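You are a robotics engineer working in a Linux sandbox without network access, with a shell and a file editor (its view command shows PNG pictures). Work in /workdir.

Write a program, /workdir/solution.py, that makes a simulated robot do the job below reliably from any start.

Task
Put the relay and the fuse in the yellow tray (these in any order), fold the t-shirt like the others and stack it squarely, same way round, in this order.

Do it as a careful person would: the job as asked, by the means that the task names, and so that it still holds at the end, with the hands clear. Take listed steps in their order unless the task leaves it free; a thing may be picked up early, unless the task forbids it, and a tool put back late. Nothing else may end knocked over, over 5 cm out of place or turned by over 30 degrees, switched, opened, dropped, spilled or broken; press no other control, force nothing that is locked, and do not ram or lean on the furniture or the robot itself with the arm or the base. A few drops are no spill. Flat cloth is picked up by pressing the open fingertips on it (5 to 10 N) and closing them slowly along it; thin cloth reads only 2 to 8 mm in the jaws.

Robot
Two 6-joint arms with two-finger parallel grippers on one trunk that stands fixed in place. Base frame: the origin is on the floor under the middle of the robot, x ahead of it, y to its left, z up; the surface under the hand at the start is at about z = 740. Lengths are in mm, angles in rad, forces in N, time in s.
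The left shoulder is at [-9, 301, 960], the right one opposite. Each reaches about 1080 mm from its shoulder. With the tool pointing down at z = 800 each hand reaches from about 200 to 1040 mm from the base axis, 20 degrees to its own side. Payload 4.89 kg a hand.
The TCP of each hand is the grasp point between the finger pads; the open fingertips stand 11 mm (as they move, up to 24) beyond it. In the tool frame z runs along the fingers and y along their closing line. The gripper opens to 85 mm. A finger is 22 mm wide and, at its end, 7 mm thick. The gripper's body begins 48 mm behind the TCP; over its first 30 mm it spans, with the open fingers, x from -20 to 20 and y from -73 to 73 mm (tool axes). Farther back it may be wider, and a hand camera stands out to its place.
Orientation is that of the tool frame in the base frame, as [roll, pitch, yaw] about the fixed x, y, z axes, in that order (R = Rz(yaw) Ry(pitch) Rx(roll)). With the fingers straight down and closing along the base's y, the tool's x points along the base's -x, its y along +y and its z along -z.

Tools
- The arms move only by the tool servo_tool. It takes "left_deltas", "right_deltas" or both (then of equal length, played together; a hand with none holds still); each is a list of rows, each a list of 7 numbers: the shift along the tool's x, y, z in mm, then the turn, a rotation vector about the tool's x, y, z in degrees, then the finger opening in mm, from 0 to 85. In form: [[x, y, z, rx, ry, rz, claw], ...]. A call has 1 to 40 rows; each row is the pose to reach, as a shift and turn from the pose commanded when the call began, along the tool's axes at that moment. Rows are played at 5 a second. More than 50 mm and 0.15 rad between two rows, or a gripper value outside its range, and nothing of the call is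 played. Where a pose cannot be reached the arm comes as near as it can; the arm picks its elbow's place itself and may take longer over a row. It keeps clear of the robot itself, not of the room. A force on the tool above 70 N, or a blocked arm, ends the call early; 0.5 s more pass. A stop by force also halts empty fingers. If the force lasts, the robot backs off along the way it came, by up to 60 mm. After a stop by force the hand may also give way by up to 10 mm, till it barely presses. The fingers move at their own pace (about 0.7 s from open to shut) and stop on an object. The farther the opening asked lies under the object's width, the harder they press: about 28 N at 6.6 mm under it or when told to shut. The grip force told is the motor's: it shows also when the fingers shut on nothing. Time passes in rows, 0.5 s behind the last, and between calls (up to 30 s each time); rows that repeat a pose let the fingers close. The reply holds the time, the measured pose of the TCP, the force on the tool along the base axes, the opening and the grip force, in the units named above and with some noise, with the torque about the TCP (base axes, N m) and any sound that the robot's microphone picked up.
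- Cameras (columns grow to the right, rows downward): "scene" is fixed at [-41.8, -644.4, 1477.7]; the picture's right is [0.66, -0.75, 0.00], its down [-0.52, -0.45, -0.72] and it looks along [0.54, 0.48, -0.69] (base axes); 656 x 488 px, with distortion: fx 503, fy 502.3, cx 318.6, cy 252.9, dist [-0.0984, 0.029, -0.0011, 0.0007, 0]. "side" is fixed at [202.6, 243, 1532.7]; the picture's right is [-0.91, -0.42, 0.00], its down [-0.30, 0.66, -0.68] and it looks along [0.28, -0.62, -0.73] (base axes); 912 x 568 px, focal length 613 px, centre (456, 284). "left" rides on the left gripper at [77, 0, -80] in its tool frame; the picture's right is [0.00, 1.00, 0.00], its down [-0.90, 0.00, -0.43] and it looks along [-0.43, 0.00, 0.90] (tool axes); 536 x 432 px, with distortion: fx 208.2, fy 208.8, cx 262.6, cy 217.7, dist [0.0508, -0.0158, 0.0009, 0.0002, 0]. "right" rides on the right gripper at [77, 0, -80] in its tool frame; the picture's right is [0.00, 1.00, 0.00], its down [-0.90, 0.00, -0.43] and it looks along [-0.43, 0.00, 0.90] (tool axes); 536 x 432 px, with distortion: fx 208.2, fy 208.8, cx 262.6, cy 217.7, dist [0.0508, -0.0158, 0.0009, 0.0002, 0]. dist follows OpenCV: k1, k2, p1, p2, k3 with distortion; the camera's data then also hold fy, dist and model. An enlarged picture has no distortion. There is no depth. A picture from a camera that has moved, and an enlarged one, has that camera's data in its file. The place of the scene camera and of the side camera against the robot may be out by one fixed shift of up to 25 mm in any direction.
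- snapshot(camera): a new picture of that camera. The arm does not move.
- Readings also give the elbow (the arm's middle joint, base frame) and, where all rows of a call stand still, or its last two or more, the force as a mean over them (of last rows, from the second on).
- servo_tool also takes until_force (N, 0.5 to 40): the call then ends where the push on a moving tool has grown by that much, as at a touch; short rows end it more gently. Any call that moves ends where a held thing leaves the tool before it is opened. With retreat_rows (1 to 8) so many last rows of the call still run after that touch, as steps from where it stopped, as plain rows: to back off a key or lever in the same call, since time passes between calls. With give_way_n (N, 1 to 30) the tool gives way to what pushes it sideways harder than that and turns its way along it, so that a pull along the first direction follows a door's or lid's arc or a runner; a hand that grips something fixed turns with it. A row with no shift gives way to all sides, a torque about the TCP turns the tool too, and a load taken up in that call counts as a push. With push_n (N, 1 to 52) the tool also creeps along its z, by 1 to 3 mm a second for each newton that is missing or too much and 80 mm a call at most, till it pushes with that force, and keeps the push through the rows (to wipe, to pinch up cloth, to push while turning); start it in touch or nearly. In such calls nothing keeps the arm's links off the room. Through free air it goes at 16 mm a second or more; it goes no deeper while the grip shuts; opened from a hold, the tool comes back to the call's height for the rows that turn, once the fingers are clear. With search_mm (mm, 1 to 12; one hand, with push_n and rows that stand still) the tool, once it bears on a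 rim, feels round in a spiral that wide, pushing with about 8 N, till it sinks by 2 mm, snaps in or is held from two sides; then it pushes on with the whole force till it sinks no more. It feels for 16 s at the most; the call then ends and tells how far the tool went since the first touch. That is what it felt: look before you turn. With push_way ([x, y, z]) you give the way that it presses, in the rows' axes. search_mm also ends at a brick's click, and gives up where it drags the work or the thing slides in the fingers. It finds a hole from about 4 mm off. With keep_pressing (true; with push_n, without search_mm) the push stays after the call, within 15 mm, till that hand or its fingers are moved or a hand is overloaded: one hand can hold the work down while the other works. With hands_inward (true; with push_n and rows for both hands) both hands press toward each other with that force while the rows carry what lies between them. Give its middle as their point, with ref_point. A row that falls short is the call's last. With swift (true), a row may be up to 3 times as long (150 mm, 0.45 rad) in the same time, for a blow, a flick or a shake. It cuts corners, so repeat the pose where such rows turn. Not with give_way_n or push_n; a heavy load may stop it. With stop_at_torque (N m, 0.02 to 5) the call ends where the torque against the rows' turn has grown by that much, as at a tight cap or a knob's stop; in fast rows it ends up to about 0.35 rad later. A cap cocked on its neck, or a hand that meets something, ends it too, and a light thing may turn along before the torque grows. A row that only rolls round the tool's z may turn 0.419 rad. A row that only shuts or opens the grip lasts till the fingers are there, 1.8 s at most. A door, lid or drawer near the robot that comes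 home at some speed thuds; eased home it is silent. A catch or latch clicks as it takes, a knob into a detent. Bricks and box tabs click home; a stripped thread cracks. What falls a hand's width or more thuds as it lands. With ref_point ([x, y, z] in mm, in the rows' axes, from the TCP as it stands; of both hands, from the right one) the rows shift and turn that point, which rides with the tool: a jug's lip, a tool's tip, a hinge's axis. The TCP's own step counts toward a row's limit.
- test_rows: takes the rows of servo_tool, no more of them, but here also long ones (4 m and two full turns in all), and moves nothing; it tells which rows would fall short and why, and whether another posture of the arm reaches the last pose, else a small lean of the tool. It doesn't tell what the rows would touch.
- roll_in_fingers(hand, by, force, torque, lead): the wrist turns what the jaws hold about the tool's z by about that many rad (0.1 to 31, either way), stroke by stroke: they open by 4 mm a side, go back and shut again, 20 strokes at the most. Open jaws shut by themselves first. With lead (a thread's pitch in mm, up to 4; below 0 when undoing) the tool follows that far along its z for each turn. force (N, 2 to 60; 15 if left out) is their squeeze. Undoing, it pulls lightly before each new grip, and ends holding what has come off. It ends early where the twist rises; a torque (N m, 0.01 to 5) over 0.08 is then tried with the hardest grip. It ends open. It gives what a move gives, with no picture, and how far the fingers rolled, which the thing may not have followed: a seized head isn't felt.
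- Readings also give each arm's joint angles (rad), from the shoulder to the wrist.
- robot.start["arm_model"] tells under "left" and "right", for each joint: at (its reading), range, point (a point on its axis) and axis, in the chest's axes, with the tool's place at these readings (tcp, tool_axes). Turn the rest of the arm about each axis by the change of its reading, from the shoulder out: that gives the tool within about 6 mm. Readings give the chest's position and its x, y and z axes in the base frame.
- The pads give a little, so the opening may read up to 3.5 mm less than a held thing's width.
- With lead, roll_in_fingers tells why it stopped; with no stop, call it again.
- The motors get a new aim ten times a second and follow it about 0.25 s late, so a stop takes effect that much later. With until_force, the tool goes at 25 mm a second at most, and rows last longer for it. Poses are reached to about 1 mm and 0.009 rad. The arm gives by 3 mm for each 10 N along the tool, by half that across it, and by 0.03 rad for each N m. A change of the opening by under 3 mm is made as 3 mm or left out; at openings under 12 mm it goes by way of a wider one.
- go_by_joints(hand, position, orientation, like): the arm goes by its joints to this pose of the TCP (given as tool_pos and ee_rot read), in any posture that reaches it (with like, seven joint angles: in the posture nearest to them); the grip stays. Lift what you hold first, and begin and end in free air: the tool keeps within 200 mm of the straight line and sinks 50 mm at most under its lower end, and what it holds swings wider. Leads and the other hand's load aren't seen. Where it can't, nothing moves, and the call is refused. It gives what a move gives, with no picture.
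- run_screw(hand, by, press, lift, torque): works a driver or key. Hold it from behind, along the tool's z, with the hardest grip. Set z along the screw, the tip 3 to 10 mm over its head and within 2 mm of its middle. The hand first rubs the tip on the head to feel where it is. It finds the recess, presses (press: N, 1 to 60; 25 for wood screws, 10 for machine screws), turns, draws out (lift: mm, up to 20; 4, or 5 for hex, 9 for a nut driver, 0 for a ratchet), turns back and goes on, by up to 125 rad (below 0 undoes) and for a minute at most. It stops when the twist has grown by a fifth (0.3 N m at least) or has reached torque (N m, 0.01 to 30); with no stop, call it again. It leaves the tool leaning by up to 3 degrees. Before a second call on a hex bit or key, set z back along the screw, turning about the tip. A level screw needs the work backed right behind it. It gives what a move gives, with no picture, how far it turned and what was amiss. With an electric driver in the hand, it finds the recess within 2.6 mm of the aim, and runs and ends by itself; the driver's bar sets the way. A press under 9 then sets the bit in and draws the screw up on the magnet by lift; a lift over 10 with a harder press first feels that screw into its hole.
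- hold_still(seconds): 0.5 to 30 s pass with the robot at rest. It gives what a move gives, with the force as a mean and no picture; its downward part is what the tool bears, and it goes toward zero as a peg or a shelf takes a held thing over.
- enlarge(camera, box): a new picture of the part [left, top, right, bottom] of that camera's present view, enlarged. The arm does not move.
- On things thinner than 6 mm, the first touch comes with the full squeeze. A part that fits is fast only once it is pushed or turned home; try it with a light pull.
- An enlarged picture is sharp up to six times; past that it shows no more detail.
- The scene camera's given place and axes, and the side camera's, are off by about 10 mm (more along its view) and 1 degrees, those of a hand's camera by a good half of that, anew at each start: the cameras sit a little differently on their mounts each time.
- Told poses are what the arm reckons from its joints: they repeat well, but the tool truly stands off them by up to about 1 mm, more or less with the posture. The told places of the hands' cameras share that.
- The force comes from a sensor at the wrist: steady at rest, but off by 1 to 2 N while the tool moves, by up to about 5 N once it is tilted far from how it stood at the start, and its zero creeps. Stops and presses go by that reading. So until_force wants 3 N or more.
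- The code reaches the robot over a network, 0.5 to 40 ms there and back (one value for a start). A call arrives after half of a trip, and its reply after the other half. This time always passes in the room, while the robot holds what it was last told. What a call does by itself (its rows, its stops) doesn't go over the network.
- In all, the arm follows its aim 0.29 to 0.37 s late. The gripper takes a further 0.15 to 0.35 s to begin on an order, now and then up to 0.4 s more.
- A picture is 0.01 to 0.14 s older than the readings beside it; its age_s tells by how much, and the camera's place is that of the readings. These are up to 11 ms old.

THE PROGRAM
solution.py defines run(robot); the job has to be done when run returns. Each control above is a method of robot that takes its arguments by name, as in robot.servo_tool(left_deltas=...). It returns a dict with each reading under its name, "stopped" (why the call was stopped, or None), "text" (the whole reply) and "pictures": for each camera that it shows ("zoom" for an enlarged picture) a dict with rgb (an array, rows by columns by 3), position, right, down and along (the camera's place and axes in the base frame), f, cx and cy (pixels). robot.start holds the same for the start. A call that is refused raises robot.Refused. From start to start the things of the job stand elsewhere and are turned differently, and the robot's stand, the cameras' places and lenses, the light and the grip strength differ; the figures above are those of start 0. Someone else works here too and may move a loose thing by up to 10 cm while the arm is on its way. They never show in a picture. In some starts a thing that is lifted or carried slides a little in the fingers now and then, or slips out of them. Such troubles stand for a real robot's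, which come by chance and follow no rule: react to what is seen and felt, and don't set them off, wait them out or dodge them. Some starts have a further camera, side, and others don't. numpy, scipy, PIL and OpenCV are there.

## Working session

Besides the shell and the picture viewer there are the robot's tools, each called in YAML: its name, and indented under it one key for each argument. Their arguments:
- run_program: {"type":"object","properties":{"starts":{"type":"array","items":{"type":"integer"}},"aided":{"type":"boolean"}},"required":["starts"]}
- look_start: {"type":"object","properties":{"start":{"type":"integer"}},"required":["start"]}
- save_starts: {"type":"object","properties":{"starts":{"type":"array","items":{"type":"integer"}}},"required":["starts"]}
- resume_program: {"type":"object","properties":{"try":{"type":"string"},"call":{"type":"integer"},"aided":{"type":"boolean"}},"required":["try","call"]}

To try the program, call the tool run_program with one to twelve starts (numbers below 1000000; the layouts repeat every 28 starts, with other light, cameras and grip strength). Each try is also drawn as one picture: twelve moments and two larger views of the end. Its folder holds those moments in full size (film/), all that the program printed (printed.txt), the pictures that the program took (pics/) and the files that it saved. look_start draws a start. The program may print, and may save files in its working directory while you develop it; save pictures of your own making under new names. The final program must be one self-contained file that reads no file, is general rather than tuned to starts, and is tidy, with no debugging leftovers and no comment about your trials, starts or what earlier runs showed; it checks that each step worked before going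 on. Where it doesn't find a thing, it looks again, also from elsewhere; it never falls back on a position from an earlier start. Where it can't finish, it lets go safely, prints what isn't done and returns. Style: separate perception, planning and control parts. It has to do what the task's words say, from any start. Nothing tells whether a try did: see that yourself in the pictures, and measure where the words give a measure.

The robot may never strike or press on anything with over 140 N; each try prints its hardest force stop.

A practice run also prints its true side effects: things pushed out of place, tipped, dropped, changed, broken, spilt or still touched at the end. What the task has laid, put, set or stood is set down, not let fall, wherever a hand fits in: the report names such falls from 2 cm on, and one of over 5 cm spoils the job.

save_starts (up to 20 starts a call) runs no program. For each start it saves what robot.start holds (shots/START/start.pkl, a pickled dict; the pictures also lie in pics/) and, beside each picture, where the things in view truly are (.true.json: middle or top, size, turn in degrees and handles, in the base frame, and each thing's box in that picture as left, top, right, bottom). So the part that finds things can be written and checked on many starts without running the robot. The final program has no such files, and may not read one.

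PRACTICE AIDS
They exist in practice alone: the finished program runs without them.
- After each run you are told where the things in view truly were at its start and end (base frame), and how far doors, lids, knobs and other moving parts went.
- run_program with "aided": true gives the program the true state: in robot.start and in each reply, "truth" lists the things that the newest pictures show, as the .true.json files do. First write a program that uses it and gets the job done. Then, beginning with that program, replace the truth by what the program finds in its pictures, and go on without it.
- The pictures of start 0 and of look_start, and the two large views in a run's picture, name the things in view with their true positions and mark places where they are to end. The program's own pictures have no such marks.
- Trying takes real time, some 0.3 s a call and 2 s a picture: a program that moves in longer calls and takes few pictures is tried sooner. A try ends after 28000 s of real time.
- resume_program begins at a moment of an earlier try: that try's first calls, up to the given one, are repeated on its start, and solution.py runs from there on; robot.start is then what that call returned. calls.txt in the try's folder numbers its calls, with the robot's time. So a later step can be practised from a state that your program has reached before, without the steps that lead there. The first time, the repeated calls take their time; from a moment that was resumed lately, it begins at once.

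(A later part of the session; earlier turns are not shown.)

```bash
cd /workdir; cat sim/run.py sim/world.py; cat sim/layouts.json | head -c 3000
```

```text
"""run.py prog.py starts [k=v ...]"""
import sys, os, runpy, shutil, traceback, time, io, contextlib, multiprocessing as mp
os.environ['OPENBLAS_NUM_THREADS'] = os.environ['OMP_NUM_THREADS'] = '1'
sys.path.insert(0, '/workdir/sim')
import numpy as np, cv2; cv2.setNumThreads(1)
import world
def one(a):
    prog, st, kw = a; kw = dict(kw); out = f"/tmp/{kw.pop('tag', 's')}/{st}"; shutil.rmtree(out, True); os.makedirs(out + '/pics'); os.chdir(out); t = time.time()
    world.World.film_dt = kw.pop('film', 1.5); init = kw.pop('init', None); kw.setdefault('Lg', 32)
    w = world.World(st, out, **kw); buf = io.StringIO(); err = ''
    with contextlib.redirect_stdout(buf):
        try:
            g = runpy.run_path(prog, {'WORLD': w}); g[init or 'run'](w)
        except Exception: err = traceback.format_exc()[-700:]
    open('printed.txt', 'w').write(buf.getvalue() + err); w.frames.append(w.film()); fr = w.frames
    for p in range(0, len(fr), 30):
        f = fr[p:p + 30]; f += [f[0] * 0] * (-len(f) % 6); cv2.imwrite(f'film{p // 30}.jpg', np.vstack([np.hstack(f[i:i + 6]) for i in range(0, len(f), 6)])[..., ::-1])
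    c = np.array([*w.c.x.mean(0)[:2], 760]); cv2.imwrite('end.png', w.view(c + [-150, 0, 330], c, 190, 400, 400, np.array([1., 0, 0]))[..., ::-1]); np.save('x.npy', w.c.x)
    return f"{st}: {w.verdict()} real {time.time() - t:.0f} {w.notes[:6]} {err}"
if __name__ == '__main__':
    starts = [x for a in sys.argv[2].split(',') for x in (range(int(a.split('-')[0]), int(a.split('-')[1]) + 1) if '-' in a else [int(a)])]
    def val(v):
        try: return eval(v, {'__builtins__': {}})
        except Exception: return v
    kw = {a.split('=')[0]: val(a.split('=')[1]) for a in sys.argv[3:]}; prog = f'/tmp/prog{os.getpid()}.py'; shutil.copy(sys.argv[1], prog)
    with mp.Pool(2, maxtasksperchild=1) as p:
        for r in p.imap(one, [(prog, s, kw) for s in starts]): print(r.replace("'", ''), flush=True)
"""Stand-in robot + scene for debugging program logic."""
import os, json, glob, pickle, time, numpy as np, cv2
from scipy.spatial.transform import Rotation as Rot
import cloth as C
from cloth import N, F, P, U, ORIGIN
V = lambda *a: np.array(a, float); Z = V(0, 0, 1); SIDE = {'left': 1, 'right': -1}; norm = np.linalg.norm
NEAR = {**dict.fromkeys((6, 15, 20, 24, 25, 26), 190), **dict.fromkeys((0, 1, 5, 22), 240), 4: 290, 18: 290, **dict.fromkeys((7, 8, 10, 16, 19, 23), 390), **dict.fromkeys((14, 17, 27), 440), **dict.fromkeys((2, 11, 12, 13, 21), 490), 9: 540, 3: 590}
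def Rz(d): a = np.radians(d); return np.array([[np.cos(a), -np.sin(a), 0], [np.sin(a), np.cos(a), 0], [0, 0, 1]])
def ext(g): return 24 - 13 * (g / 85) ** 2
def arm(h, p, R):
    b = V(60, 420 * SIDE[h], 960); tz = R[:, 2]; W = p - 242 * tz; dd = (W - b)[:2]; rr = norm(dd)
    a = np.arctan2(dd[1], dd[0]) + SIDE[h] * np.arcsin(min(1, 134 / rr)); d = V(np.cos(a), np.sin(a), 0); n = V(-d[1], d[0], 0)
    u = np.cross(tz, n); s = norm(u); u /= max(s, 1e-9); W1 = W - 100 * u; r, z = (W1 - b) @ d, W1[2] - 960; L = np.hypot(r, z)
    spin = np.degrees(np.arctan2(-R[:, 1] @ u, -R[:, 0] @ u))
    el = np.arctan2(z, r) + np.arccos(np.clip((425 ** 2 + L * L - 392 ** 2) / (850 * L), -1, 1)); E = b + 425 * (np.cos(el) * d + np.sin(el) * Z); i = -SIDE[h] * n
    why = 'too far' if L > 811 else 'too near' if L < 200 or (r < 230 and W1[2] < 900) else 'spin' if abs(spin) > 170 else 'wrist' if s < .2 else 'body' if abs((E + 138 * i)[1]) < 130 and (E + 138 * i)[0] < 30 or abs(E[1]) < 230 and E[0] < -100 else None
    caps = [(b + 138 * i, E + 138 * i, 62), (E + 138 * i, E, 60), (E, W1 - 127 * i, 45), (W1 - 165 * i, W1 - 30 * i, 42), (W1 - 30 * u, W - 30 * u, 42), (W - 25 * tz, p - 85 * tz, 42), (p + R @ V(77, -12, -90), p + R @ V(77, 12, -90), 20)]
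    return dict(why=why, L=L, spin=spin, caps=caps, elbow=E, q1=a)
def segdist(a, b, c, d):
    u, v, w = b - a, d - c, a - c; A, B, Cc, D, E = u @ u + 1e-9, u @ v, v @ v + 1e-9, u @ w, v @ w; den = A * Cc - B * B
    s = min(max((B * E - Cc * D) / den, 0), 1) if den > 1e-6 else 0; t = min(max((B * s + E) / Cc, 0), 1); s = min(max((B * t - D) / A, 0), 1)
    return norm(w + s * u - t * v)
def spheres(g):
    e = ext(g); S = []
    for s in (1, -1): S += [(5, s * (g / 2 + 5), e - 5, 6), (-5, s * (g / 2 + 5), e - 5, 6), (0, s * (g / 2 + 7), e - 18, 8), (0, s * (g / 2 + 9), e - 34, 10), (0, s * (g * .3 + 30), -42, 16)]
    return np.array(S + [(0, 0, -84, 36), (0, 0, -135, 40), (0, 0, -190, 40), (77, 0, -92, 22), (0, 0, -245, 48)])
def boxmesh(c, R, size):
    v = np.array([[x, y, z] for x in (-.5, .5) for y in (-.5, .5) for z in (-.5, .5)]) * size; Q = [(0, 1, 3, 2), (4, 6, 7, 5), (0, 4, 5, 1), (2, 3, 7, 6), (0, 2, 6, 4), (1, 5, 7, 3)]
    vs = np.array([v[i] for q in Q for i in q]) @ R.T + c; ns = np.repeat(np.array([[-1, 0, 0], [1, 0, 0], [0, -1, 0], [0, 1, 0], [0, 0, -1], [0, 0, 1]]), 4, 0) @ R.T
    return vs, ns, np.array([[4 * k, 4 * k + a, 4 * k + a + 1] for k in range(6) for a in (1, 2)])
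def cylmesh(a, b, r, n=10, m=4):
    z = (b - a) / norm(b - a); x = np.cross(z, V(.3, .5, .8)); x /= norm(x); y = np.cross(z, x); t = np.arange(n) * 2 * np.pi / n; ring = np.outer(np.cos(t), x) + np.outer(np.sin(t), y)
    vs = [a + 0 * ring] + [a + (b - a) * k / m + r * ring for k in range(m + 1)] + [b + 0 * ring]; ns = [-z + 0 * ring] + [ring] * (m + 1) + [z + 0 * ring]
    return np.vstack(vs), np.vstack(ns), np.array([t for k in range(m + 2) for i in range(n) for t in ((k * n + i, k * n + (i + 1) % n, k * n + n + i), (k * n + (i + 1) % n, k * n + n + (i + 1) % n, k * n + n + i))])
def gridmesh(c, R, w, l, n=8):
    g = np.array([[x, y, 0] for x in np.linspace(-l / 2, l / 2, n + 1) for y in np.linspace(-w / 2, w / 2, n + 1)]); m = n + 1
    return g @ R.T + c, np.tile(Z, (len(g), 1)), np.array([t for i in range(n) for j in range(n) for t in ((i * m + j, i * m + j + 1, i * m + m + j), (i * m + j + 1, i * m + m + j + 1, i * m + m + j))]), g
class Refused(Exception): pass
class Hand: pass
class World:
    Refused = Refused
    def __init__(s, start, out=None, aided=False, mu=.6, heap=None, top_only=0., **ck):
        s.rng = rng = np.random.RandomState(start); k = start % 28; s.out = out; s.aided = aided; s.t = 0; s.calls = 0; s.notes = []; s.awake_t = 0; s.frames = []; s.next_frame = 0; s.top_only = top_only
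        st = pickle.load(open(f'/workdir/shots/{k}/start.pkl', 'rb')); th = {}
        for f in glob.glob(f'/workdir/shots/{k}/pics/*.true.json'):
            for t in json.load(open(f))['things']: th.setdefault(t['name'], {}).update(t)
        lay = json.load(open('/workdir/sim/layouts.json'))[str(k)]; s.near, s.y0, s.pile = lay['near'], lay['y0'], lay['pile']; s.tray = lay['tray']
        s.things = {n: dict(p=V(*lay[n][:2], 740 + sz[2] / 2), R=Rz(lay[n][2]), size=V(*sz), held=None) for n, sz in (('relay', (28, 22, 36)), ('fuse', (22, 22, 50)))}
        s.c = C.Cloth(**ck); C.box(0, (s.near + 1000, -250, 640), (2000, 3000, 200), 0, 12, mu); C.box(1, (*s.pile[:2], 729), (372, 286, 100), s.pile[2], 12, mu * 1.2)
        C.box(2, (*s.tray[:2], 720), (130, 170, 100), s.tray[2], 10, .4); C.box(3, (s.near + 810, -250, 1200), (200, 3000, 2000), 0, 12, .4)
        s.reels = [(s.near + 610, s.y0 + 30, (225, 225, 225)), (s.near + 580, s.y0 - 900, (190, 30, 30)), (s.near + 560, s.y0 - 990, (50, 50, 55)), (s.near + 650, s.y0 - 1010, (200, 190, 30))]
        for i in (0, 1): C.box(4 + i, (*s.reels[i][:2], 736), (66, 66, 100), 0, 25, .4)
        hp = np.load(f'/workdir/sim/heap{start % 4 if heap is None else heap}.npy') if heap != -1 else None
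        if hp is not None: s.c.set(hp @ Rz(rng.uniform(0, 360) if heap != 4 else 0).T + V(*lay['heap'], 0))
        s.h = {}; s.quiet = 0; s.att = []
        for n in SIDE:
            h = s.h[n] = Hand(); h.n = n; h.p = V(*st[n + '_tool_pos']); h.R = Rot.from_euler('xyz', st[n + '_ee_rot']).as_matrix(); h.g = h.gc = h.ga = 85.; h.F = V(0, 0, 0); h.cp, h.cR = h.p.copy(), h.R.copy(); h.state = 'open'; h.layers = 0; h.thing = None; h.press = 0; h.ghost = None
            h.err = (rng.randn(3) * 2.5, Rot.from_rotvec(rng.randn(3) * .0045).as_matrix())
        s.cams = {n: {a: b for a, b in p.items() if a != 'rgb'} for n, p in st['pictures'].items()}; s.rays = {}; s.clear = 1e9; s.tension = 0; C.BT[:] = 0
        s.texture(); s.start = s.reply(); s.start.update({k: st[k] for k in ('chest position', 'chest axes', 'arm_model')}); s.start['pictures'] = {n: s.picture(n, False) for n in s.cams}; s.cpu = time.process_time()
    def note(s, t):
        if not any(n[1][:18] == t[:18] and s.t - n[0] < 3 for n in s.notes): s.notes.append((round(s.t, 1), t))
    def floor(s, p):
        q = Rz(-s.pile[2]) @ (p - V(*s.pile[:2], 0))
        if abs(q[0]) < 186 and abs(q[1]) < 143: return 779.
        q = Rz(-s.tray[2]) @ (p - V(*s.tray[:2], 0))
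        if abs(q[0]) < 65 and abs(q[1]) < 85: return 744. if abs(q[0]) < 58 and abs(q[1]) < 78 else 770.
        return 740. if p[0] > s.near else 0.
    def hits(s, o, d, lo, hi):
        x = s.c.x; t = s.c.tri; m = norm(x[t[:, 0]] - o - d * (lo + hi) / 2, axis=1) < 45 + (hi - lo) / 2; t = t[m]; a = x[t[:, 0]]; e1 = x[t[:, 1]] - a; e2 = x[t[:, 2]] - a
        pv = np.cross(d, e2); det = (e1 * pv).sum(1) + 1e-12; tv = o - a; u = (tv * pv).sum(1) / det; qv = np.cross(tv, e1); v = qv @ d / det; k = (e2 * qv).sum(1) / det
        return [(t[i], V(1 - u[i] - v[i], u[i], v[i]), k[i]) for i in np.argsort(k) if u[i] >= 0 and v[i] >= 0 and u[i] + v[i] <= 1 and lo < k[i] < hi]
    def grasp(s, h):
        if h.state == 'open' and h.gc < 8 and h.g < h.g0 - 1:
            h.state = 'closing'; h.pinched = 0
            for sg in (1, -1):
                tip = h.p + h.R @ V(0, sg * (h.g / 2 + 3), ext(h.g)); gap = tip[2] - 11 * abs(h.R[2, 0]) - s.floor(tip); hs = s.hits(tip, -Z, -14, gap + 16)
                if gap < 3 + 2.2 * len(hs) and hs:
                    if s.rng.rand() < s.top_only: hs = hs[:1]
                    for i, (t, b, k) in enumerate(hs): s.att.append(dict(h=h, t=t, b=b, sg=sg, loc=V(0, sg * (1 + 1.5 * (len(hs) - 1 - i)), -2 - (len(hs) - 1 - i) * 2.6), k=0, p0=b @ s.c.x[t])); h.pinched += 1
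        if h.state == 'closing' and h.g < 14:
            h.state = 'shut'; h.layers = 0
            for x in (-7, 7):
                for z in (20, 6, -8):
                    hs = s.hits(h.p + h.R @ V(x, 0, z), h.R[:, 1], -16, 16); h.layers = max(h.layers, len(hs))
                    for i, (t, b, k) in enumerate(hs): s.att.append(dict(h=h, t=t, b=b, sg=0, loc=V(x, (i - (len(hs) - 1) / 2) * 2.6, z), k=0, p0=b @ s.c.x[t]))
            h.layers = max(h.layers, h.pinched); s.reattach()
        if h.state != 'open' and h.gc > h.g + 1 and h.g > 2 * h.layers + 5: h.state = 'open'; h.ghost = h.p.copy(); h.layers = 0; s.att = [a for a in s.att if a['h'] is not h]; s.reattach()
        if h.state == 'open' and h.gc >= h.g: h.g0 = h.g
    def reattach(s):
        C.NEAR[:] = 0
        for a in s.att: C.NEAR[a['t']] = 1
    def tick(s, aim):
        dt = .02; s.t += dt; sp = []; old = []
        for n, h in s.h.items():
            S = spheres(h.g); old.append(S[:, :3] @ h.R.T + h.p); p, R, g = aim[n]; k = dt / .12
            h.cp += (p - h.cp) * k; h.R = h.R @ Rot.from_rotvec(Rot.from_matrix(h.R.T @ R).as_rotvec() * k).as_matrix(); h.gc = g
            low = 0. if h.state != 'shut' else 2. * h.layers
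            for t in s.things.values():
                q = h.R.T @ (t['p'] - h.cp)
                if t['held'] is h or (t['held'] is None and abs(q[0]) < 18 and abs(q[1]) < h.g / 2 and -15 < q[2] < ext(h.g) + t['size'][2] / 2 - 5 and h.g > 15):
                    w = 22. if t['size'][2] > 40 else abs(h.R[:, 1] @ t['R']) @ t['size']; w = min(w, 28); low = max(low, w - 1)
                    if t['held'] is None and h.g <= w and g < w: t['held'] = h; q[1] = 0; t['loc'] = (q, h.R.T @ t['R']); h.thing = t
                    if t['held'] is h:
                        t['p'] = h.p + h.R @ t['loc'][0]; t['R'] = h.R @ t['loc'][1]
                        if h.g > w + 1:
                            t['held'] = h.thing = None; z = s.floor(t['p']) + t['size'][2] / 2
                            if t['p'][2] - z > 10: s.note(f'DROP {t["p"][2] - z:.0f}')
                            t['p'][2] = z
            h.g += np.clip(max(g, low) - h.g, -2.4, 2.4); S = spheres(h.g); pen = 0
            if h.cp[2] < 900:
                for x in (-11, 11):
                    for y in (-1, 1): tip = h.cp + h.R @ V(x, y * (h.g / 2 + 3), ext(h.g)); pen = max(pen, s.floor(tip) + 3.5 - tip[2])
                if h.thing: q = h.cp + h.R @ h.thing['loc'][0]; pen = max(pen, s.floor(q) + h.thing['size'][2] / 2 - q[2])
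            h.press = pen / .3; h.ghost = None if h.ghost is None or norm(h.ghost - h.p) > 70 else h.ghost; h.p = h.cp + Z * pen; sp.append(S[:, :3] @ h.R.T + h.p)
            if h.press > 40: s.note(f'PRESS {n} {h.press:.0f}')
            if h.thing is None: s.grasp(h)
        old = np.vstack(old); sp = np.vstack(sp); x = P[:s.c.n, :3]; moved = abs(sp - old).max(1) > .004; lo, hi = x.min(0) + ORIGIN - 50, x.max(0) + ORIGIN + 50
        m = moved & (sp > lo).all(1) & (sp < hi).all(1); rad = np.tile(spheres(0)[:, 3], 2)
        if s.att or (m.any() and (norm(x[None] + ORIGIN - sp[m][:, None], axis=2).min(1) < rad[m] + 14).any()): s.quiet = 0
        if s.quiet < 15:
            s.awake_t += dt; N[C.NS] = len(sp); C.SP[:len(sp), :3] = old - ORIGIN; C.SV[:len(sp), :3] = (sp - old) / dt; C.SR[:len(sp)] = rad * np.concatenate([np.r_[[h.ghost is None] * 10, [1] * 5] for h in s.h.values()]); N[C.NA] = n = min(len(s.att), 200)
            for i, a in enumerate(s.att[:n]):
                h = a['h']; loc = a['loc'] + (V(0, a['sg'] * max(h.g - 2 * h.layers, 0) / 2, ext(h.g)) if a['sg'] else 0); tg = h.p + h.R @ loc
                if a['k'] == 0: a['off'] = a['p0'] - tg; a['at'] = a['p0']
                a['k'] += 1; tg = tg + a['off'] * max(0, 1 - a['k'] / 8); C.AI[i] = a['t']; C.AB[i, :3] = a['b']; C.AP[i, :3] = a['at'] - ORIGIN; C.AV[i, :3] = (tg - a['at']) / dt; a['at'] = tg
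            C.AF[:n] = 0; C.step20ms(); s.quiet = s.quiet + 1 if np.percentile(norm(U[:s.c.n], axis=1), 98) < 3 else 0
            for h in s.h.values():
                h.F = .8 * h.F - .2 * sum((C.AF[i, :3] for i, a in enumerate(s.att[:n]) if a['h'] is h), V(0, 0, 0)) * (.15 / s.c.n) / C.DT ** 2 / 50 / 1000
                if norm(h.F) > 20: s.note(f'TENSION {norm(h.F):.0f}')
            if C.BT[2:].any(): s.note('cloth on ' + ('tray' if C.BT[2] else 'wall' if C.BT[3] else 'reel')); C.BT[:] = 0
        if round(s.t / dt) % 10 == 0: s.check()
        if s.out and s.t >= s.next_frame and s.quiet < 15: s.frames.append(s.film()); s.next_frame = s.t + s.film_dt
    film_dt = 1.5
    def bodies(s, h): return arm(h.n, h.p, h.R)['caps'] + [(h.p + h.R @ V(0, y * (h.g * .3 + 30), -45), h.p + h.R @ V(0, y * (h.g / 2 + 4), ext(h.g) - 12), 13) for y in (-1, 1)]
    def check(s):
        a, b = (s.bodies(h) for h in s.h.values())
        d = min((segdist(p[0], p[1], q[0], q[1]) - p[2] - q[2], i, j) for i, p in enumerate(a) for j, q in enumerate(b) if norm(p[1] - q[1]) < 700) if norm(s.h['left'].p - s.h['right'].p) < 690 else (999,); s.clear = min(s.clear, d[0])
< truncated lines 166-179 >
...dict(name='yellow tray', centre=[*s.tray[:2], 755], yaw=s.tray[2])] + [dict(name=n, centre=t['p'].tolist(), yaw=np.degrees(np.arctan2(t['R'][1, 0], t['R'][0, 0]))) for n, t in s.things.items()]
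    def aim(s): return {n: (h.ap if hasattr(h, 'ap') else h.cp.copy(), h.aR if hasattr(h, 'aR') else h.R, h.ga) for n, h in s.h.items()}
    def idle(s, t):
        a = s.aim()
        for _ in range(int(round(t / .02))): s.tick(a)
    def enter(s): s.calls += 1; s.idle(min(time.process_time() - s.cpu, 30) + .02)
    def leave(s, o): s.cpu = time.process_time(); return o
    def hold_still(s, seconds): s.enter(); s.idle(seconds + .5); return s.leave(s.reply())
    def test_rows(s, **k): return dict(text='every row is in reach')
    def servo_tool(s, left_deltas=None, right_deltas=None, swift=False, until_force=None, push_n=None, retreat_rows=0):
        s.enter(); a0 = s.aim(); rows = {n: np.array(d, float) for n, d in (('left', left_deltas), ('right', right_deltas)) if d is not None}; m = {len(d) for d in rows.values()}
        if len(m) != 1 or not 1 <= min(m) <= 40: raise Refused('rows')
        way = [a0]; text = ''; k = 3 if swift else 1
        for i in range(min(m)):
            w = dict(a0)
            for n, d in rows.items():
                p, R, _ = a0[n]; w[n] = (p + R @ d[i, :3], R @ Rot.from_rotvec(d[i, 3:6], degrees=True).as_matrix(), d[i, 6]); rv = Rot.from_matrix(way[-1][n][1].T @ w[n][1]).as_rotvec()
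                if norm(w[n][0] - way[-1][n][0]) > 50 * k or norm(rv) > .15 * k or not 0 <= d[i, 6] <= 85: raise Refused(f'step {n} {i} {norm(w[n][0] - way[-1][n][0])} {norm(rv)}')
                why = arm(n, *w[n][:2])['why']
                if why and not text: text = f'{n} hand out of reach: {why}'; s.note(f'SHORT {n} {why} {w[n][0].round()}'); good = i
            way.append(w)
        if text: way = way[:good + 1]
        f0 = {n: h.F + Z * h.press for n, h in s.h.items()}; stopped = None; q = [a0] * 9
        for a, b in zip(way, way[1:] + [way[-1]]):
            dur = .2 if a is not b else .5
            if until_force: dur = max(dur, max(norm(a[n][0] - b[n][0]) for n in a) / 25)
            if a is not b and all(norm(a[n][0] - b[n][0]) < .01 for n in a): dur = max(dur, min(1.8, max(abs(s.h[n].g - b[n][2]) / 120 + .6 * (abs(a[n][2] - b[n][2]) > 1) for n in a)))
            st = int(round(dur / .02)); rv = {n: Rot.from_matrix(a[n][1].T @ b[n][1]).as_rotvec() for n in a}
            for j in range(1, st + 1):
                t = j / st; q.append({n: (a[n][0] + t * (b[n][0] - a[n][0]), a[n][1] @ Rot.from_rotvec(t * rv[n]).as_matrix(), b[n][2]) for n in a}); s.tick(q.pop(0))
                df = max(norm(h.F + Z * h.press - f0[n]) for n, h in s.h.items() if n in rows)
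                if df > 70 or (until_force and df > until_force): stopped = 'force'; break
            if stopped: break
        for n, h in s.h.items(): h.ap, h.aR, h.ga = (h.p.copy(), h.R.copy(), q[0][n][2]) if stopped else way[-1][n]
        if stopped: s.idle(.5)
        return s.leave(s.reply(stopped, text))
    def texture(s):
        p = s.c.pat; s.tex = []
        for L in (0, 1):
            im = np.ones((760, 900), 'f4'); u = np.linspace(-1, 1, 40); pts = lambda a: np.round(np.array(a) * 16 + (450 * 16, 20 * 16)).astype('i4')
            cv2.polylines(im, [pts(np.c_[u * (p['neck'] + 18), p['length'] - (p['drop'][L] + 18) * np.sqrt(1 - u * u) ** 1.3])], False, .7, 3, cv2.LINE_8, 4)
            cv2.polylines(im, [pts([(-p['w'], 22), (p['w'], 22)])] + [pts([(g * p['w'], p['pit']), (g * p['w'], p['shoulder'])]) for g in (1, -1)], False, .8, 2, cv2.LINE_8, 4); s.tex.append(im)
        s.tex = np.hstack(s.tex)
    def meshes(s, skip=None):
        M = []; add = lambda m, col: M.append((m[0], m[1], m[2], np.tile(V(*col), (len(m[0]), 1)), 0))
        x = s.c.x
        for L in (1, -1):
            t = s.c.tri[s.c.tl == L]; fn = np.cross(x[t[:, 1]] - x[t[:, 0]], x[t[:, 2]] - x[t[:, 0]]); vn = np.stack([np.bincount(t.ravel(), np.repeat(fn[:, k], 3), len(x)) for k in range(3)], 1)
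            M.append((x, vn / (norm(vn, axis=1)[:, None] + 1e-9), t, np.c_[s.c.uv + (450 + 900 * (L < 0), 20), np.zeros(len(x))], 1))
        R = Rz(s.pile[2]); add(boxmesh(V(*s.pile[:2], 749) + R @ V(-8, 12, 0), Rz(s.pile[2] + 2), V(372, 286, 18)), (190, 92, 42)); add(boxmesh(V(*s.pile[:2], 769), R, V(372, 286, 19)), (150, 70, 30))
        g = gridmesh(V(*s.pile[:2], 779), R, 286, 372); M.append((*g[:3], np.c_[450 - g[3][:, 1], 20 + s.c.pat['length'] - 186 + g[3][:, 0], g[3][:, 2]], 1))
        R = Rz(s.tray[2]); c = V(*s.tray[:2], 0); add(boxmesh(c + Z * 742, R, V(130, 170, 4)), (240, 205, 50))
        for g in (1, -1): add(boxmesh(c + R @ V(g * 62.5, 0, 755), R, V(5, 170, 30)), (235, 195, 30)); add(boxmesh(c + R @ V(0, g * 82.5, 755), R, V(130, 5, 30)), (235, 195, 30))
        for x, y, col in s.reels: add(cylmesh(V(x, y, 740), V(x, y, 782), 29, m=1), col); add(cylmesh(V(x, y, 782), V(x, y, 786), 36, m=1), (60, 60, 65))
        t = s.things['relay']; add(boxmesh(t['p'], t['R'], t['size']), (175, 25, 35)); add(boxmesh(t['p'] + t['R'][:, 2] * 18, t['R'], V(20, 14, 1)), (230, 230, 230))
        t = s.things['fuse']; z = t['R'][:, 2]; add(cylmesh(t['p'] - 25 * z, t['p'] + 12 * z, 11, m=1), (228, 228, 222)); add(cylmesh(t['p'] + 12 * z, t['p'] + 25 * z, 6, m=1), (200, 200, 200))
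        for n, h in s.h.items():
            for i, (a, b, r) in enumerate(arm(n, h.p, h.R)['caps']):
                if not (n == skip and i == 6): add(cylmesh(a, b + (h.R[:, 2] * 37 if i == 5 else 0), r - 5, m=6), (205, 205, 205) if i in (0, 2) else (55, 55, 58))
            for y in (1, -1):
                add(boxmesh(h.p + h.R @ V(0, y * (h.g / 2 + 3.5), ext(h.g) - 19), h.R, V(22, 7, 38)), (45, 45, 45)); add(cylmesh(h.p + h.R @ V(0, y * (h.g / 2 + 8), ext(h.g) - 38), h.p + h.R @ V(0, y * (h.g * .25 + 35), -62), 13, m=2), (40, 40, 40))
        return M
    def render(s, cam, W, H, skip=None):
        pos, B = cam['position'], np.array([cam['right'], cam['down'], cam['along']]); f, fy = cam['f'], cam.get('fy', cam['f']); dist = np.array(cam.get('dist', np.zeros(5)), float); key = (W, H, f, cam['cx'])
        if key not in s.rays:
            px = np.stack(np.meshgrid(np.arange(W), np.arange(H)), -1).astype('f4'); r = cv2.undistortPoints(px.reshape(-1, 1, 2), np.array([[f, 0, cam['cx']], [0, fy, cam['cy']], [0, 0, 1]]), dist).reshape(H, W, 2); s.rays[key] = np.dstack([r, np.ones((H, W), 'f4')])
        d = s.rays[key] @ B.astype('f4'); tt = (740 - pos[2]) / np.minimum(d[..., 2], -1e-4); X, Y = pos[0] + tt * d[..., 0], pos[1] + tt * d[..., 1]; tw = (s.near + 710 - pos[0]) / np.maximum(d[..., 0], 1e-4)
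        idx = np.where(tw < tt, 0, np.where(X < s.near, 1, np.where(Y > s.y0 + 90, 2, np.where(Y < s.y0 - 1110, 3, 4)))); idx[(idx == 1) & (d[..., 2] > -.1)] = 0
        img = np.array([(200, 198, 190), (90, 88, 82), (225, 205, 160), (185, 135, 75), (108, 145, 185)], 'f4')[idx]; C.ZB[:W * H] = (1 / np.where(idx == 1, 3000, np.minimum(np.minimum(tt, tw), 3000))).ravel(); C.IA[:W * H, 3] = -1
        n = m = 0
        for v, vn, t, a, kind in s.meshes(skip):
            q = (v - pos) @ B.T; z = np.maximum(q[:, 2], 1); x, y = q[:, 0] / z, q[:, 1] / z; r2 = np.minimum(x * x + y * y, 3.2); k = 1 + dist[0] * r2 + dist[1] * r2 * r2; e = n + len(v)
            C.RV[n:e, 0] = cam['cx'] + f * (x * k + 2 * dist[2] * x * y + dist[3] * (r2 + 2 * x * x)); C.RV[n:e, 1] = cam['cy'] + fy * (y * k + dist[2] * (r2 + 2 * y * y) + 2 * dist[3] * x * y); C.RV[n:e, 2] = np.where(q[:, 2] > 8, 1 / z, -1)
            C.RA[n:e, :3] = vn; C.RA[n:e, 3] = kind; C.RB[n:e, :3] = a; C.RT[m:m + len(t)] = t + n; n = e; m += len(t)
        C.RN[:3] = m, W, H; C.raster(); A = C.IA[:W * H].reshape(H, W, 4); Bf = C.IB[:W * H].reshape(H, W, 4); z = 1 / C.ZB[:W * H].reshape(H, W); hit = A[..., 3] > -.5; cl = A[..., 3] > .5
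        tex = cv2.remap(s.tex, np.ascontiguousarray(Bf[..., 0]), np.ascontiguousarray(Bf[..., 1]), cv2.INTER_LINEAR, borderMode=cv2.BORDER_REPLICATE)
        img[hit] = Bf[hit, :3]; img[cl] = tex[cl, None] * np.array((222, 118, 60), 'f4'); nn = A[hit, :3]; nn = nn * -np.sign((nn * d[hit]).sum(1))[:, None]; img[hit] *= (.72 + .3 * (nn @ V(-.35, .2, .91)))[:, None]
        ao = sum(np.clip((z - cv2.erode(z, np.ones((k, k)))) / (z / f * k) - .8, 0, 1) * (z - cv2.erode(z, np.ones((k, k))) < 90) for k in (3, 7, 13)); img *= (1 - .14 * cv2.blur(ao.astype('f4'), (2, 2)))[..., None]
        return np.clip(cv2.GaussianBlur(img, (0, 0), .6), 0, 255).astype('u1')
    def camera(s, n):
        c = dict(s.cams[n]); true = c
        if n in s.h:
            h = s.h[n]; B = np.array([[0, 1, 0], [-.9026, 0, -.4305], [-.4305, 0, .9026]]) @ h.R.T; c.update(position=h.p + h.R @ V(77, 0, -80), right=B[0], down=B[1], along=B[2]); B = h.err[1] @ B
            true = dict(c, position=c['position'] + h.R @ h.err[0], right=B[0], down=B[1], along=B[2])
        c['age_s'] = .05; return c, {k: np.array(v) if isinstance(v, list) else v for k, v in true.items()}
    def save(s, name, c):
        if s.out: cv2.imwrite(f'{s.out}/pics/{s.calls:03d}_{name}.png', c['rgb'][..., ::-1]); json.dump({k: np.array(v).tolist() for k, v in c.items() if k != 'rgb'}, open(f'{s.out}/pics/{s.calls:03d}_{name}.json', 'w'))
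        return c
    def picture(s, n, save=True):
        c, true = s.camera(n); c['rgb'] = s.render(true, *{'scene': (656, 488), 'side': (912, 568)}.get(n, (536, 432)), n); return s.save(n, c) if save else c
    def snapshot(s, camera):
        s.enter()
        if camera not in s.cams: raise Refused('camera')
        return s.leave(dict(pictures={camera: s.picture(camera)}, truth=s.truth() if s.aided else None, text=''))
    def enlarge(s, camera, box):
        s.enter(); c, true = s.camera(camera); k = min(536 / (box[2] - box[0]), 434 / (box[3] - box[1]))
        for x in (c, true): x.pop('dist', None); x.pop('fy', None); x.update(f=s.cams[camera]['f'] * k, cx=268 + (s.cams[camera]['cx'] - (box[0] + box[2]) / 2) * k, cy=217 + (s.cams[camera]['cy'] - (box[1] + box[3]) / 2) * k)
        c['rgb'] = s.render(true, 536, 434, camera); return s.leave(dict(pictures={'zoom': s.save('zoom', c)}, truth=s.truth() if s.aided else None, text=''))
    def view(s, eye, at, f, W, H, up=Z):
        a = (at - eye) / norm(at - eye); r = np.cross(a, up); r /= norm(r); return s.render(dict(position=eye, right=r, down=np.cross(a, r), along=a, f=f, cx=W / 2, cy=H / 2), W, H)
    def film(s):
        c = V(s.near + 330, s.y0 - 500, 740); hi = s.c.x[:, 2].max() > 1050
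        im = s.view(c + V(370, 1250, 800), c + V(0, 0, 420), 340, 300, 260) if hi else s.view(c + V(350, 0, 950), c + V(-20, 0, 0), 285, 300, 260, V(-1, 0, 0))
        cv2.putText(im, f'{s.t:.1f} #{s.calls}', (3, 12), 0, .42, (0, 0, 0), 1); return im
    def verdict(s):
        q = (s.c.x - V(*s.pile[:2], 779)) @ Rz(s.pile[2]); lo, hi = q.min(0), q.max(0); e = np.r_[hi[0] - 186, -186 - lo[0], hi[1] - 143, -143 - lo[1]]
        m = np.zeros((400, 400), 'u1'); [cv2.fillConvexPoly(m, t, 1) for t in np.round(q[s.c.tri, :2] / 2 + 200).astype('i4')]; rect = cv2.minAreaRect(q[:, :2].astype('f4'))
        fr = s.c.near((0, s.c.pat['length'] - 150), 1); bk = s.c.near((0, s.c.pat['length'] - 150), -1); up = q[fr, 2] > q[bk, 2]; fill = m.sum() * 4 / (rect[1][0] * rect[1][1])
        tray = [bool(abs(Rz(-s.tray[2]) @ (t['p'] - V(*s.tray[:2], 0)))[:2].max() < 70) for t in s.things.values()]
        ok = abs(e).max() <= 25 and abs(e[0] + e[1]) <= 25 and abs(e[2] + e[3]) <= 25 and up and q[s.c.neck, 0] > 120 and abs(q[s.c.neck, 1]) < 30 and fill > .88
        return dict(ok=bool(ok), edges=e.round().tolist(), top=round(hi[2]), fill=float(round(fill, 2)), front=bool(up), neck=q[s.c.neck, :2].round().tolist(), tray=tray, t=round(s.t), awake=round(s.awake_t), clear=round(s.clear))
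{"0": {"near": 240, "y0": -45, "tray": [538.7072143554688, -43.494468688964844, -89.87828560173512], "relay": [383.0, -77.0, -53.0], "fuse": [370.0, -205.0, -26.0], "heap": [533.0, -529.0], "pile": [531.2889230023183, -853.4671485107602, 1.3454731114852345]}, "1": {"near": 240, "y0": -45, "tray": [540.22265625, -43.66497039794922, -90.28153991699219], "relay": [390.0, -70.0, 150.0], "fuse": [502.0, -245.0, -29.0], "heap": [562.0, -547.0], "pile": [491.4803006786578, -885.1118473528772, -5.527522200380174]}, "2": {"near": 490, "y0": 205, "tray": [786.5814819335938, 202.50616455078125, -90.07048034667969], "relay": [602.0, 146.0, 168.0], "fuse": [657.0, -46.0, -28.0], "heap": [885.0, -199.0], "pile": [709.4254145143511, -664.5082017043137, -3.2103716004698746]}, "3": {"near": 590, "y0": 255, "tray": [887.7169189453125, 255.21078491210938, -90.14929962158203], "relay": [652.0, 81.0, -57.0], "fuse": [642.0, 184.0, -98.0], "heap": [956.0, -98.0], "pile": [814.538520287811, -667.2848868620547, -2.9931130461428705]}, "4": {"near": 290, "y0": 205, "tray": [476.2568359375, 185.36749267578125, -84.43311309814453], "relay": [396.0, 43.0, -90.0], "fuse": [353.0, -103.0, 104.0], "heap": [611.0, -171.0], "pile": [568.9795846167574, -699.8339591093251, 0.9667410237853471]}, "5": {"near": 240, "y0": 355, "tray": [412.05548095703125, 225.4550018310547, -134.4709358215332], "relay": [418.0, 399.0, 98.0], "fuse": [263.0, 252.0, 157.0], "heap": [618.0, -68.0], "pile": [485.4728878358319, -540.7852598947002, 8.59990494363052]}, "6": {"near": 190, "y0": 205, "tray": [492.40478515625, 204.45614624023438, -90.81840515136719], "relay": [239.0, 64.0, -3.0], "fuse": [478.0, 36.0, -135.0], "heap": [570.0, -234.0], "pile": [380.03197890647994, -680.0015072734632, 0.052066834956621046]}, "7": {"near":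 390, "y0": 205, "tray": [690.17822265625, 201.1438751220703, -90.45011901855469], "relay": [476.0, 233.0, -109.0], "fuse": [518.0, -92.0, -135.0], "heap": [754.0, -235.0], "pile": [668.4096001275971, -633.4677725006715, -1.753423843812845]}, "8": {"near": 390, "y0": 505, "tray": [548.9627075195312, 427.10784912109375, -91.76292419433594], "relay": [580.0, 264.0, -17.0], "fuse": [433.0, 370.0, 85.0], "heap": [746.0, 93.0], "pile": [623.0865615706396, -371.5062033498043, -5.644823136211816]}, "9": {"near": 540, "y0": 255, "tray": [743.7514038085938, 166.1455078125, -173.84414863586426], "relay": [662.0, -80.0, 82.0], "fuse": [596.0, 100.0, 51.0], "heap": [826.0, -227.0], "pile": [821.3716676713468, -646.4120777559721, 4.3661843157734594]}, "10": {"near": 390, "y0": -195, "tray": [688.0362548828125, -195.9235382080078, -89.56848803162575], "relay": [434.0, -175.0, -73.0], "fuse": [575.0, -114.0, 175.0], "heap": [752.0, -612.0], "pile": [635.8899242060002, -1019.2190435360092, -8.30777311765176]}, "11": {"near": 490, "y0": -195, "tray": [785.282958984375, -196.45880126953125, -90.10734558105469], "relay": [727.0, -333.0, -29.0], "fuse": [557.0, -388.0, 175.0], "heap": [860.0, -689.0
```

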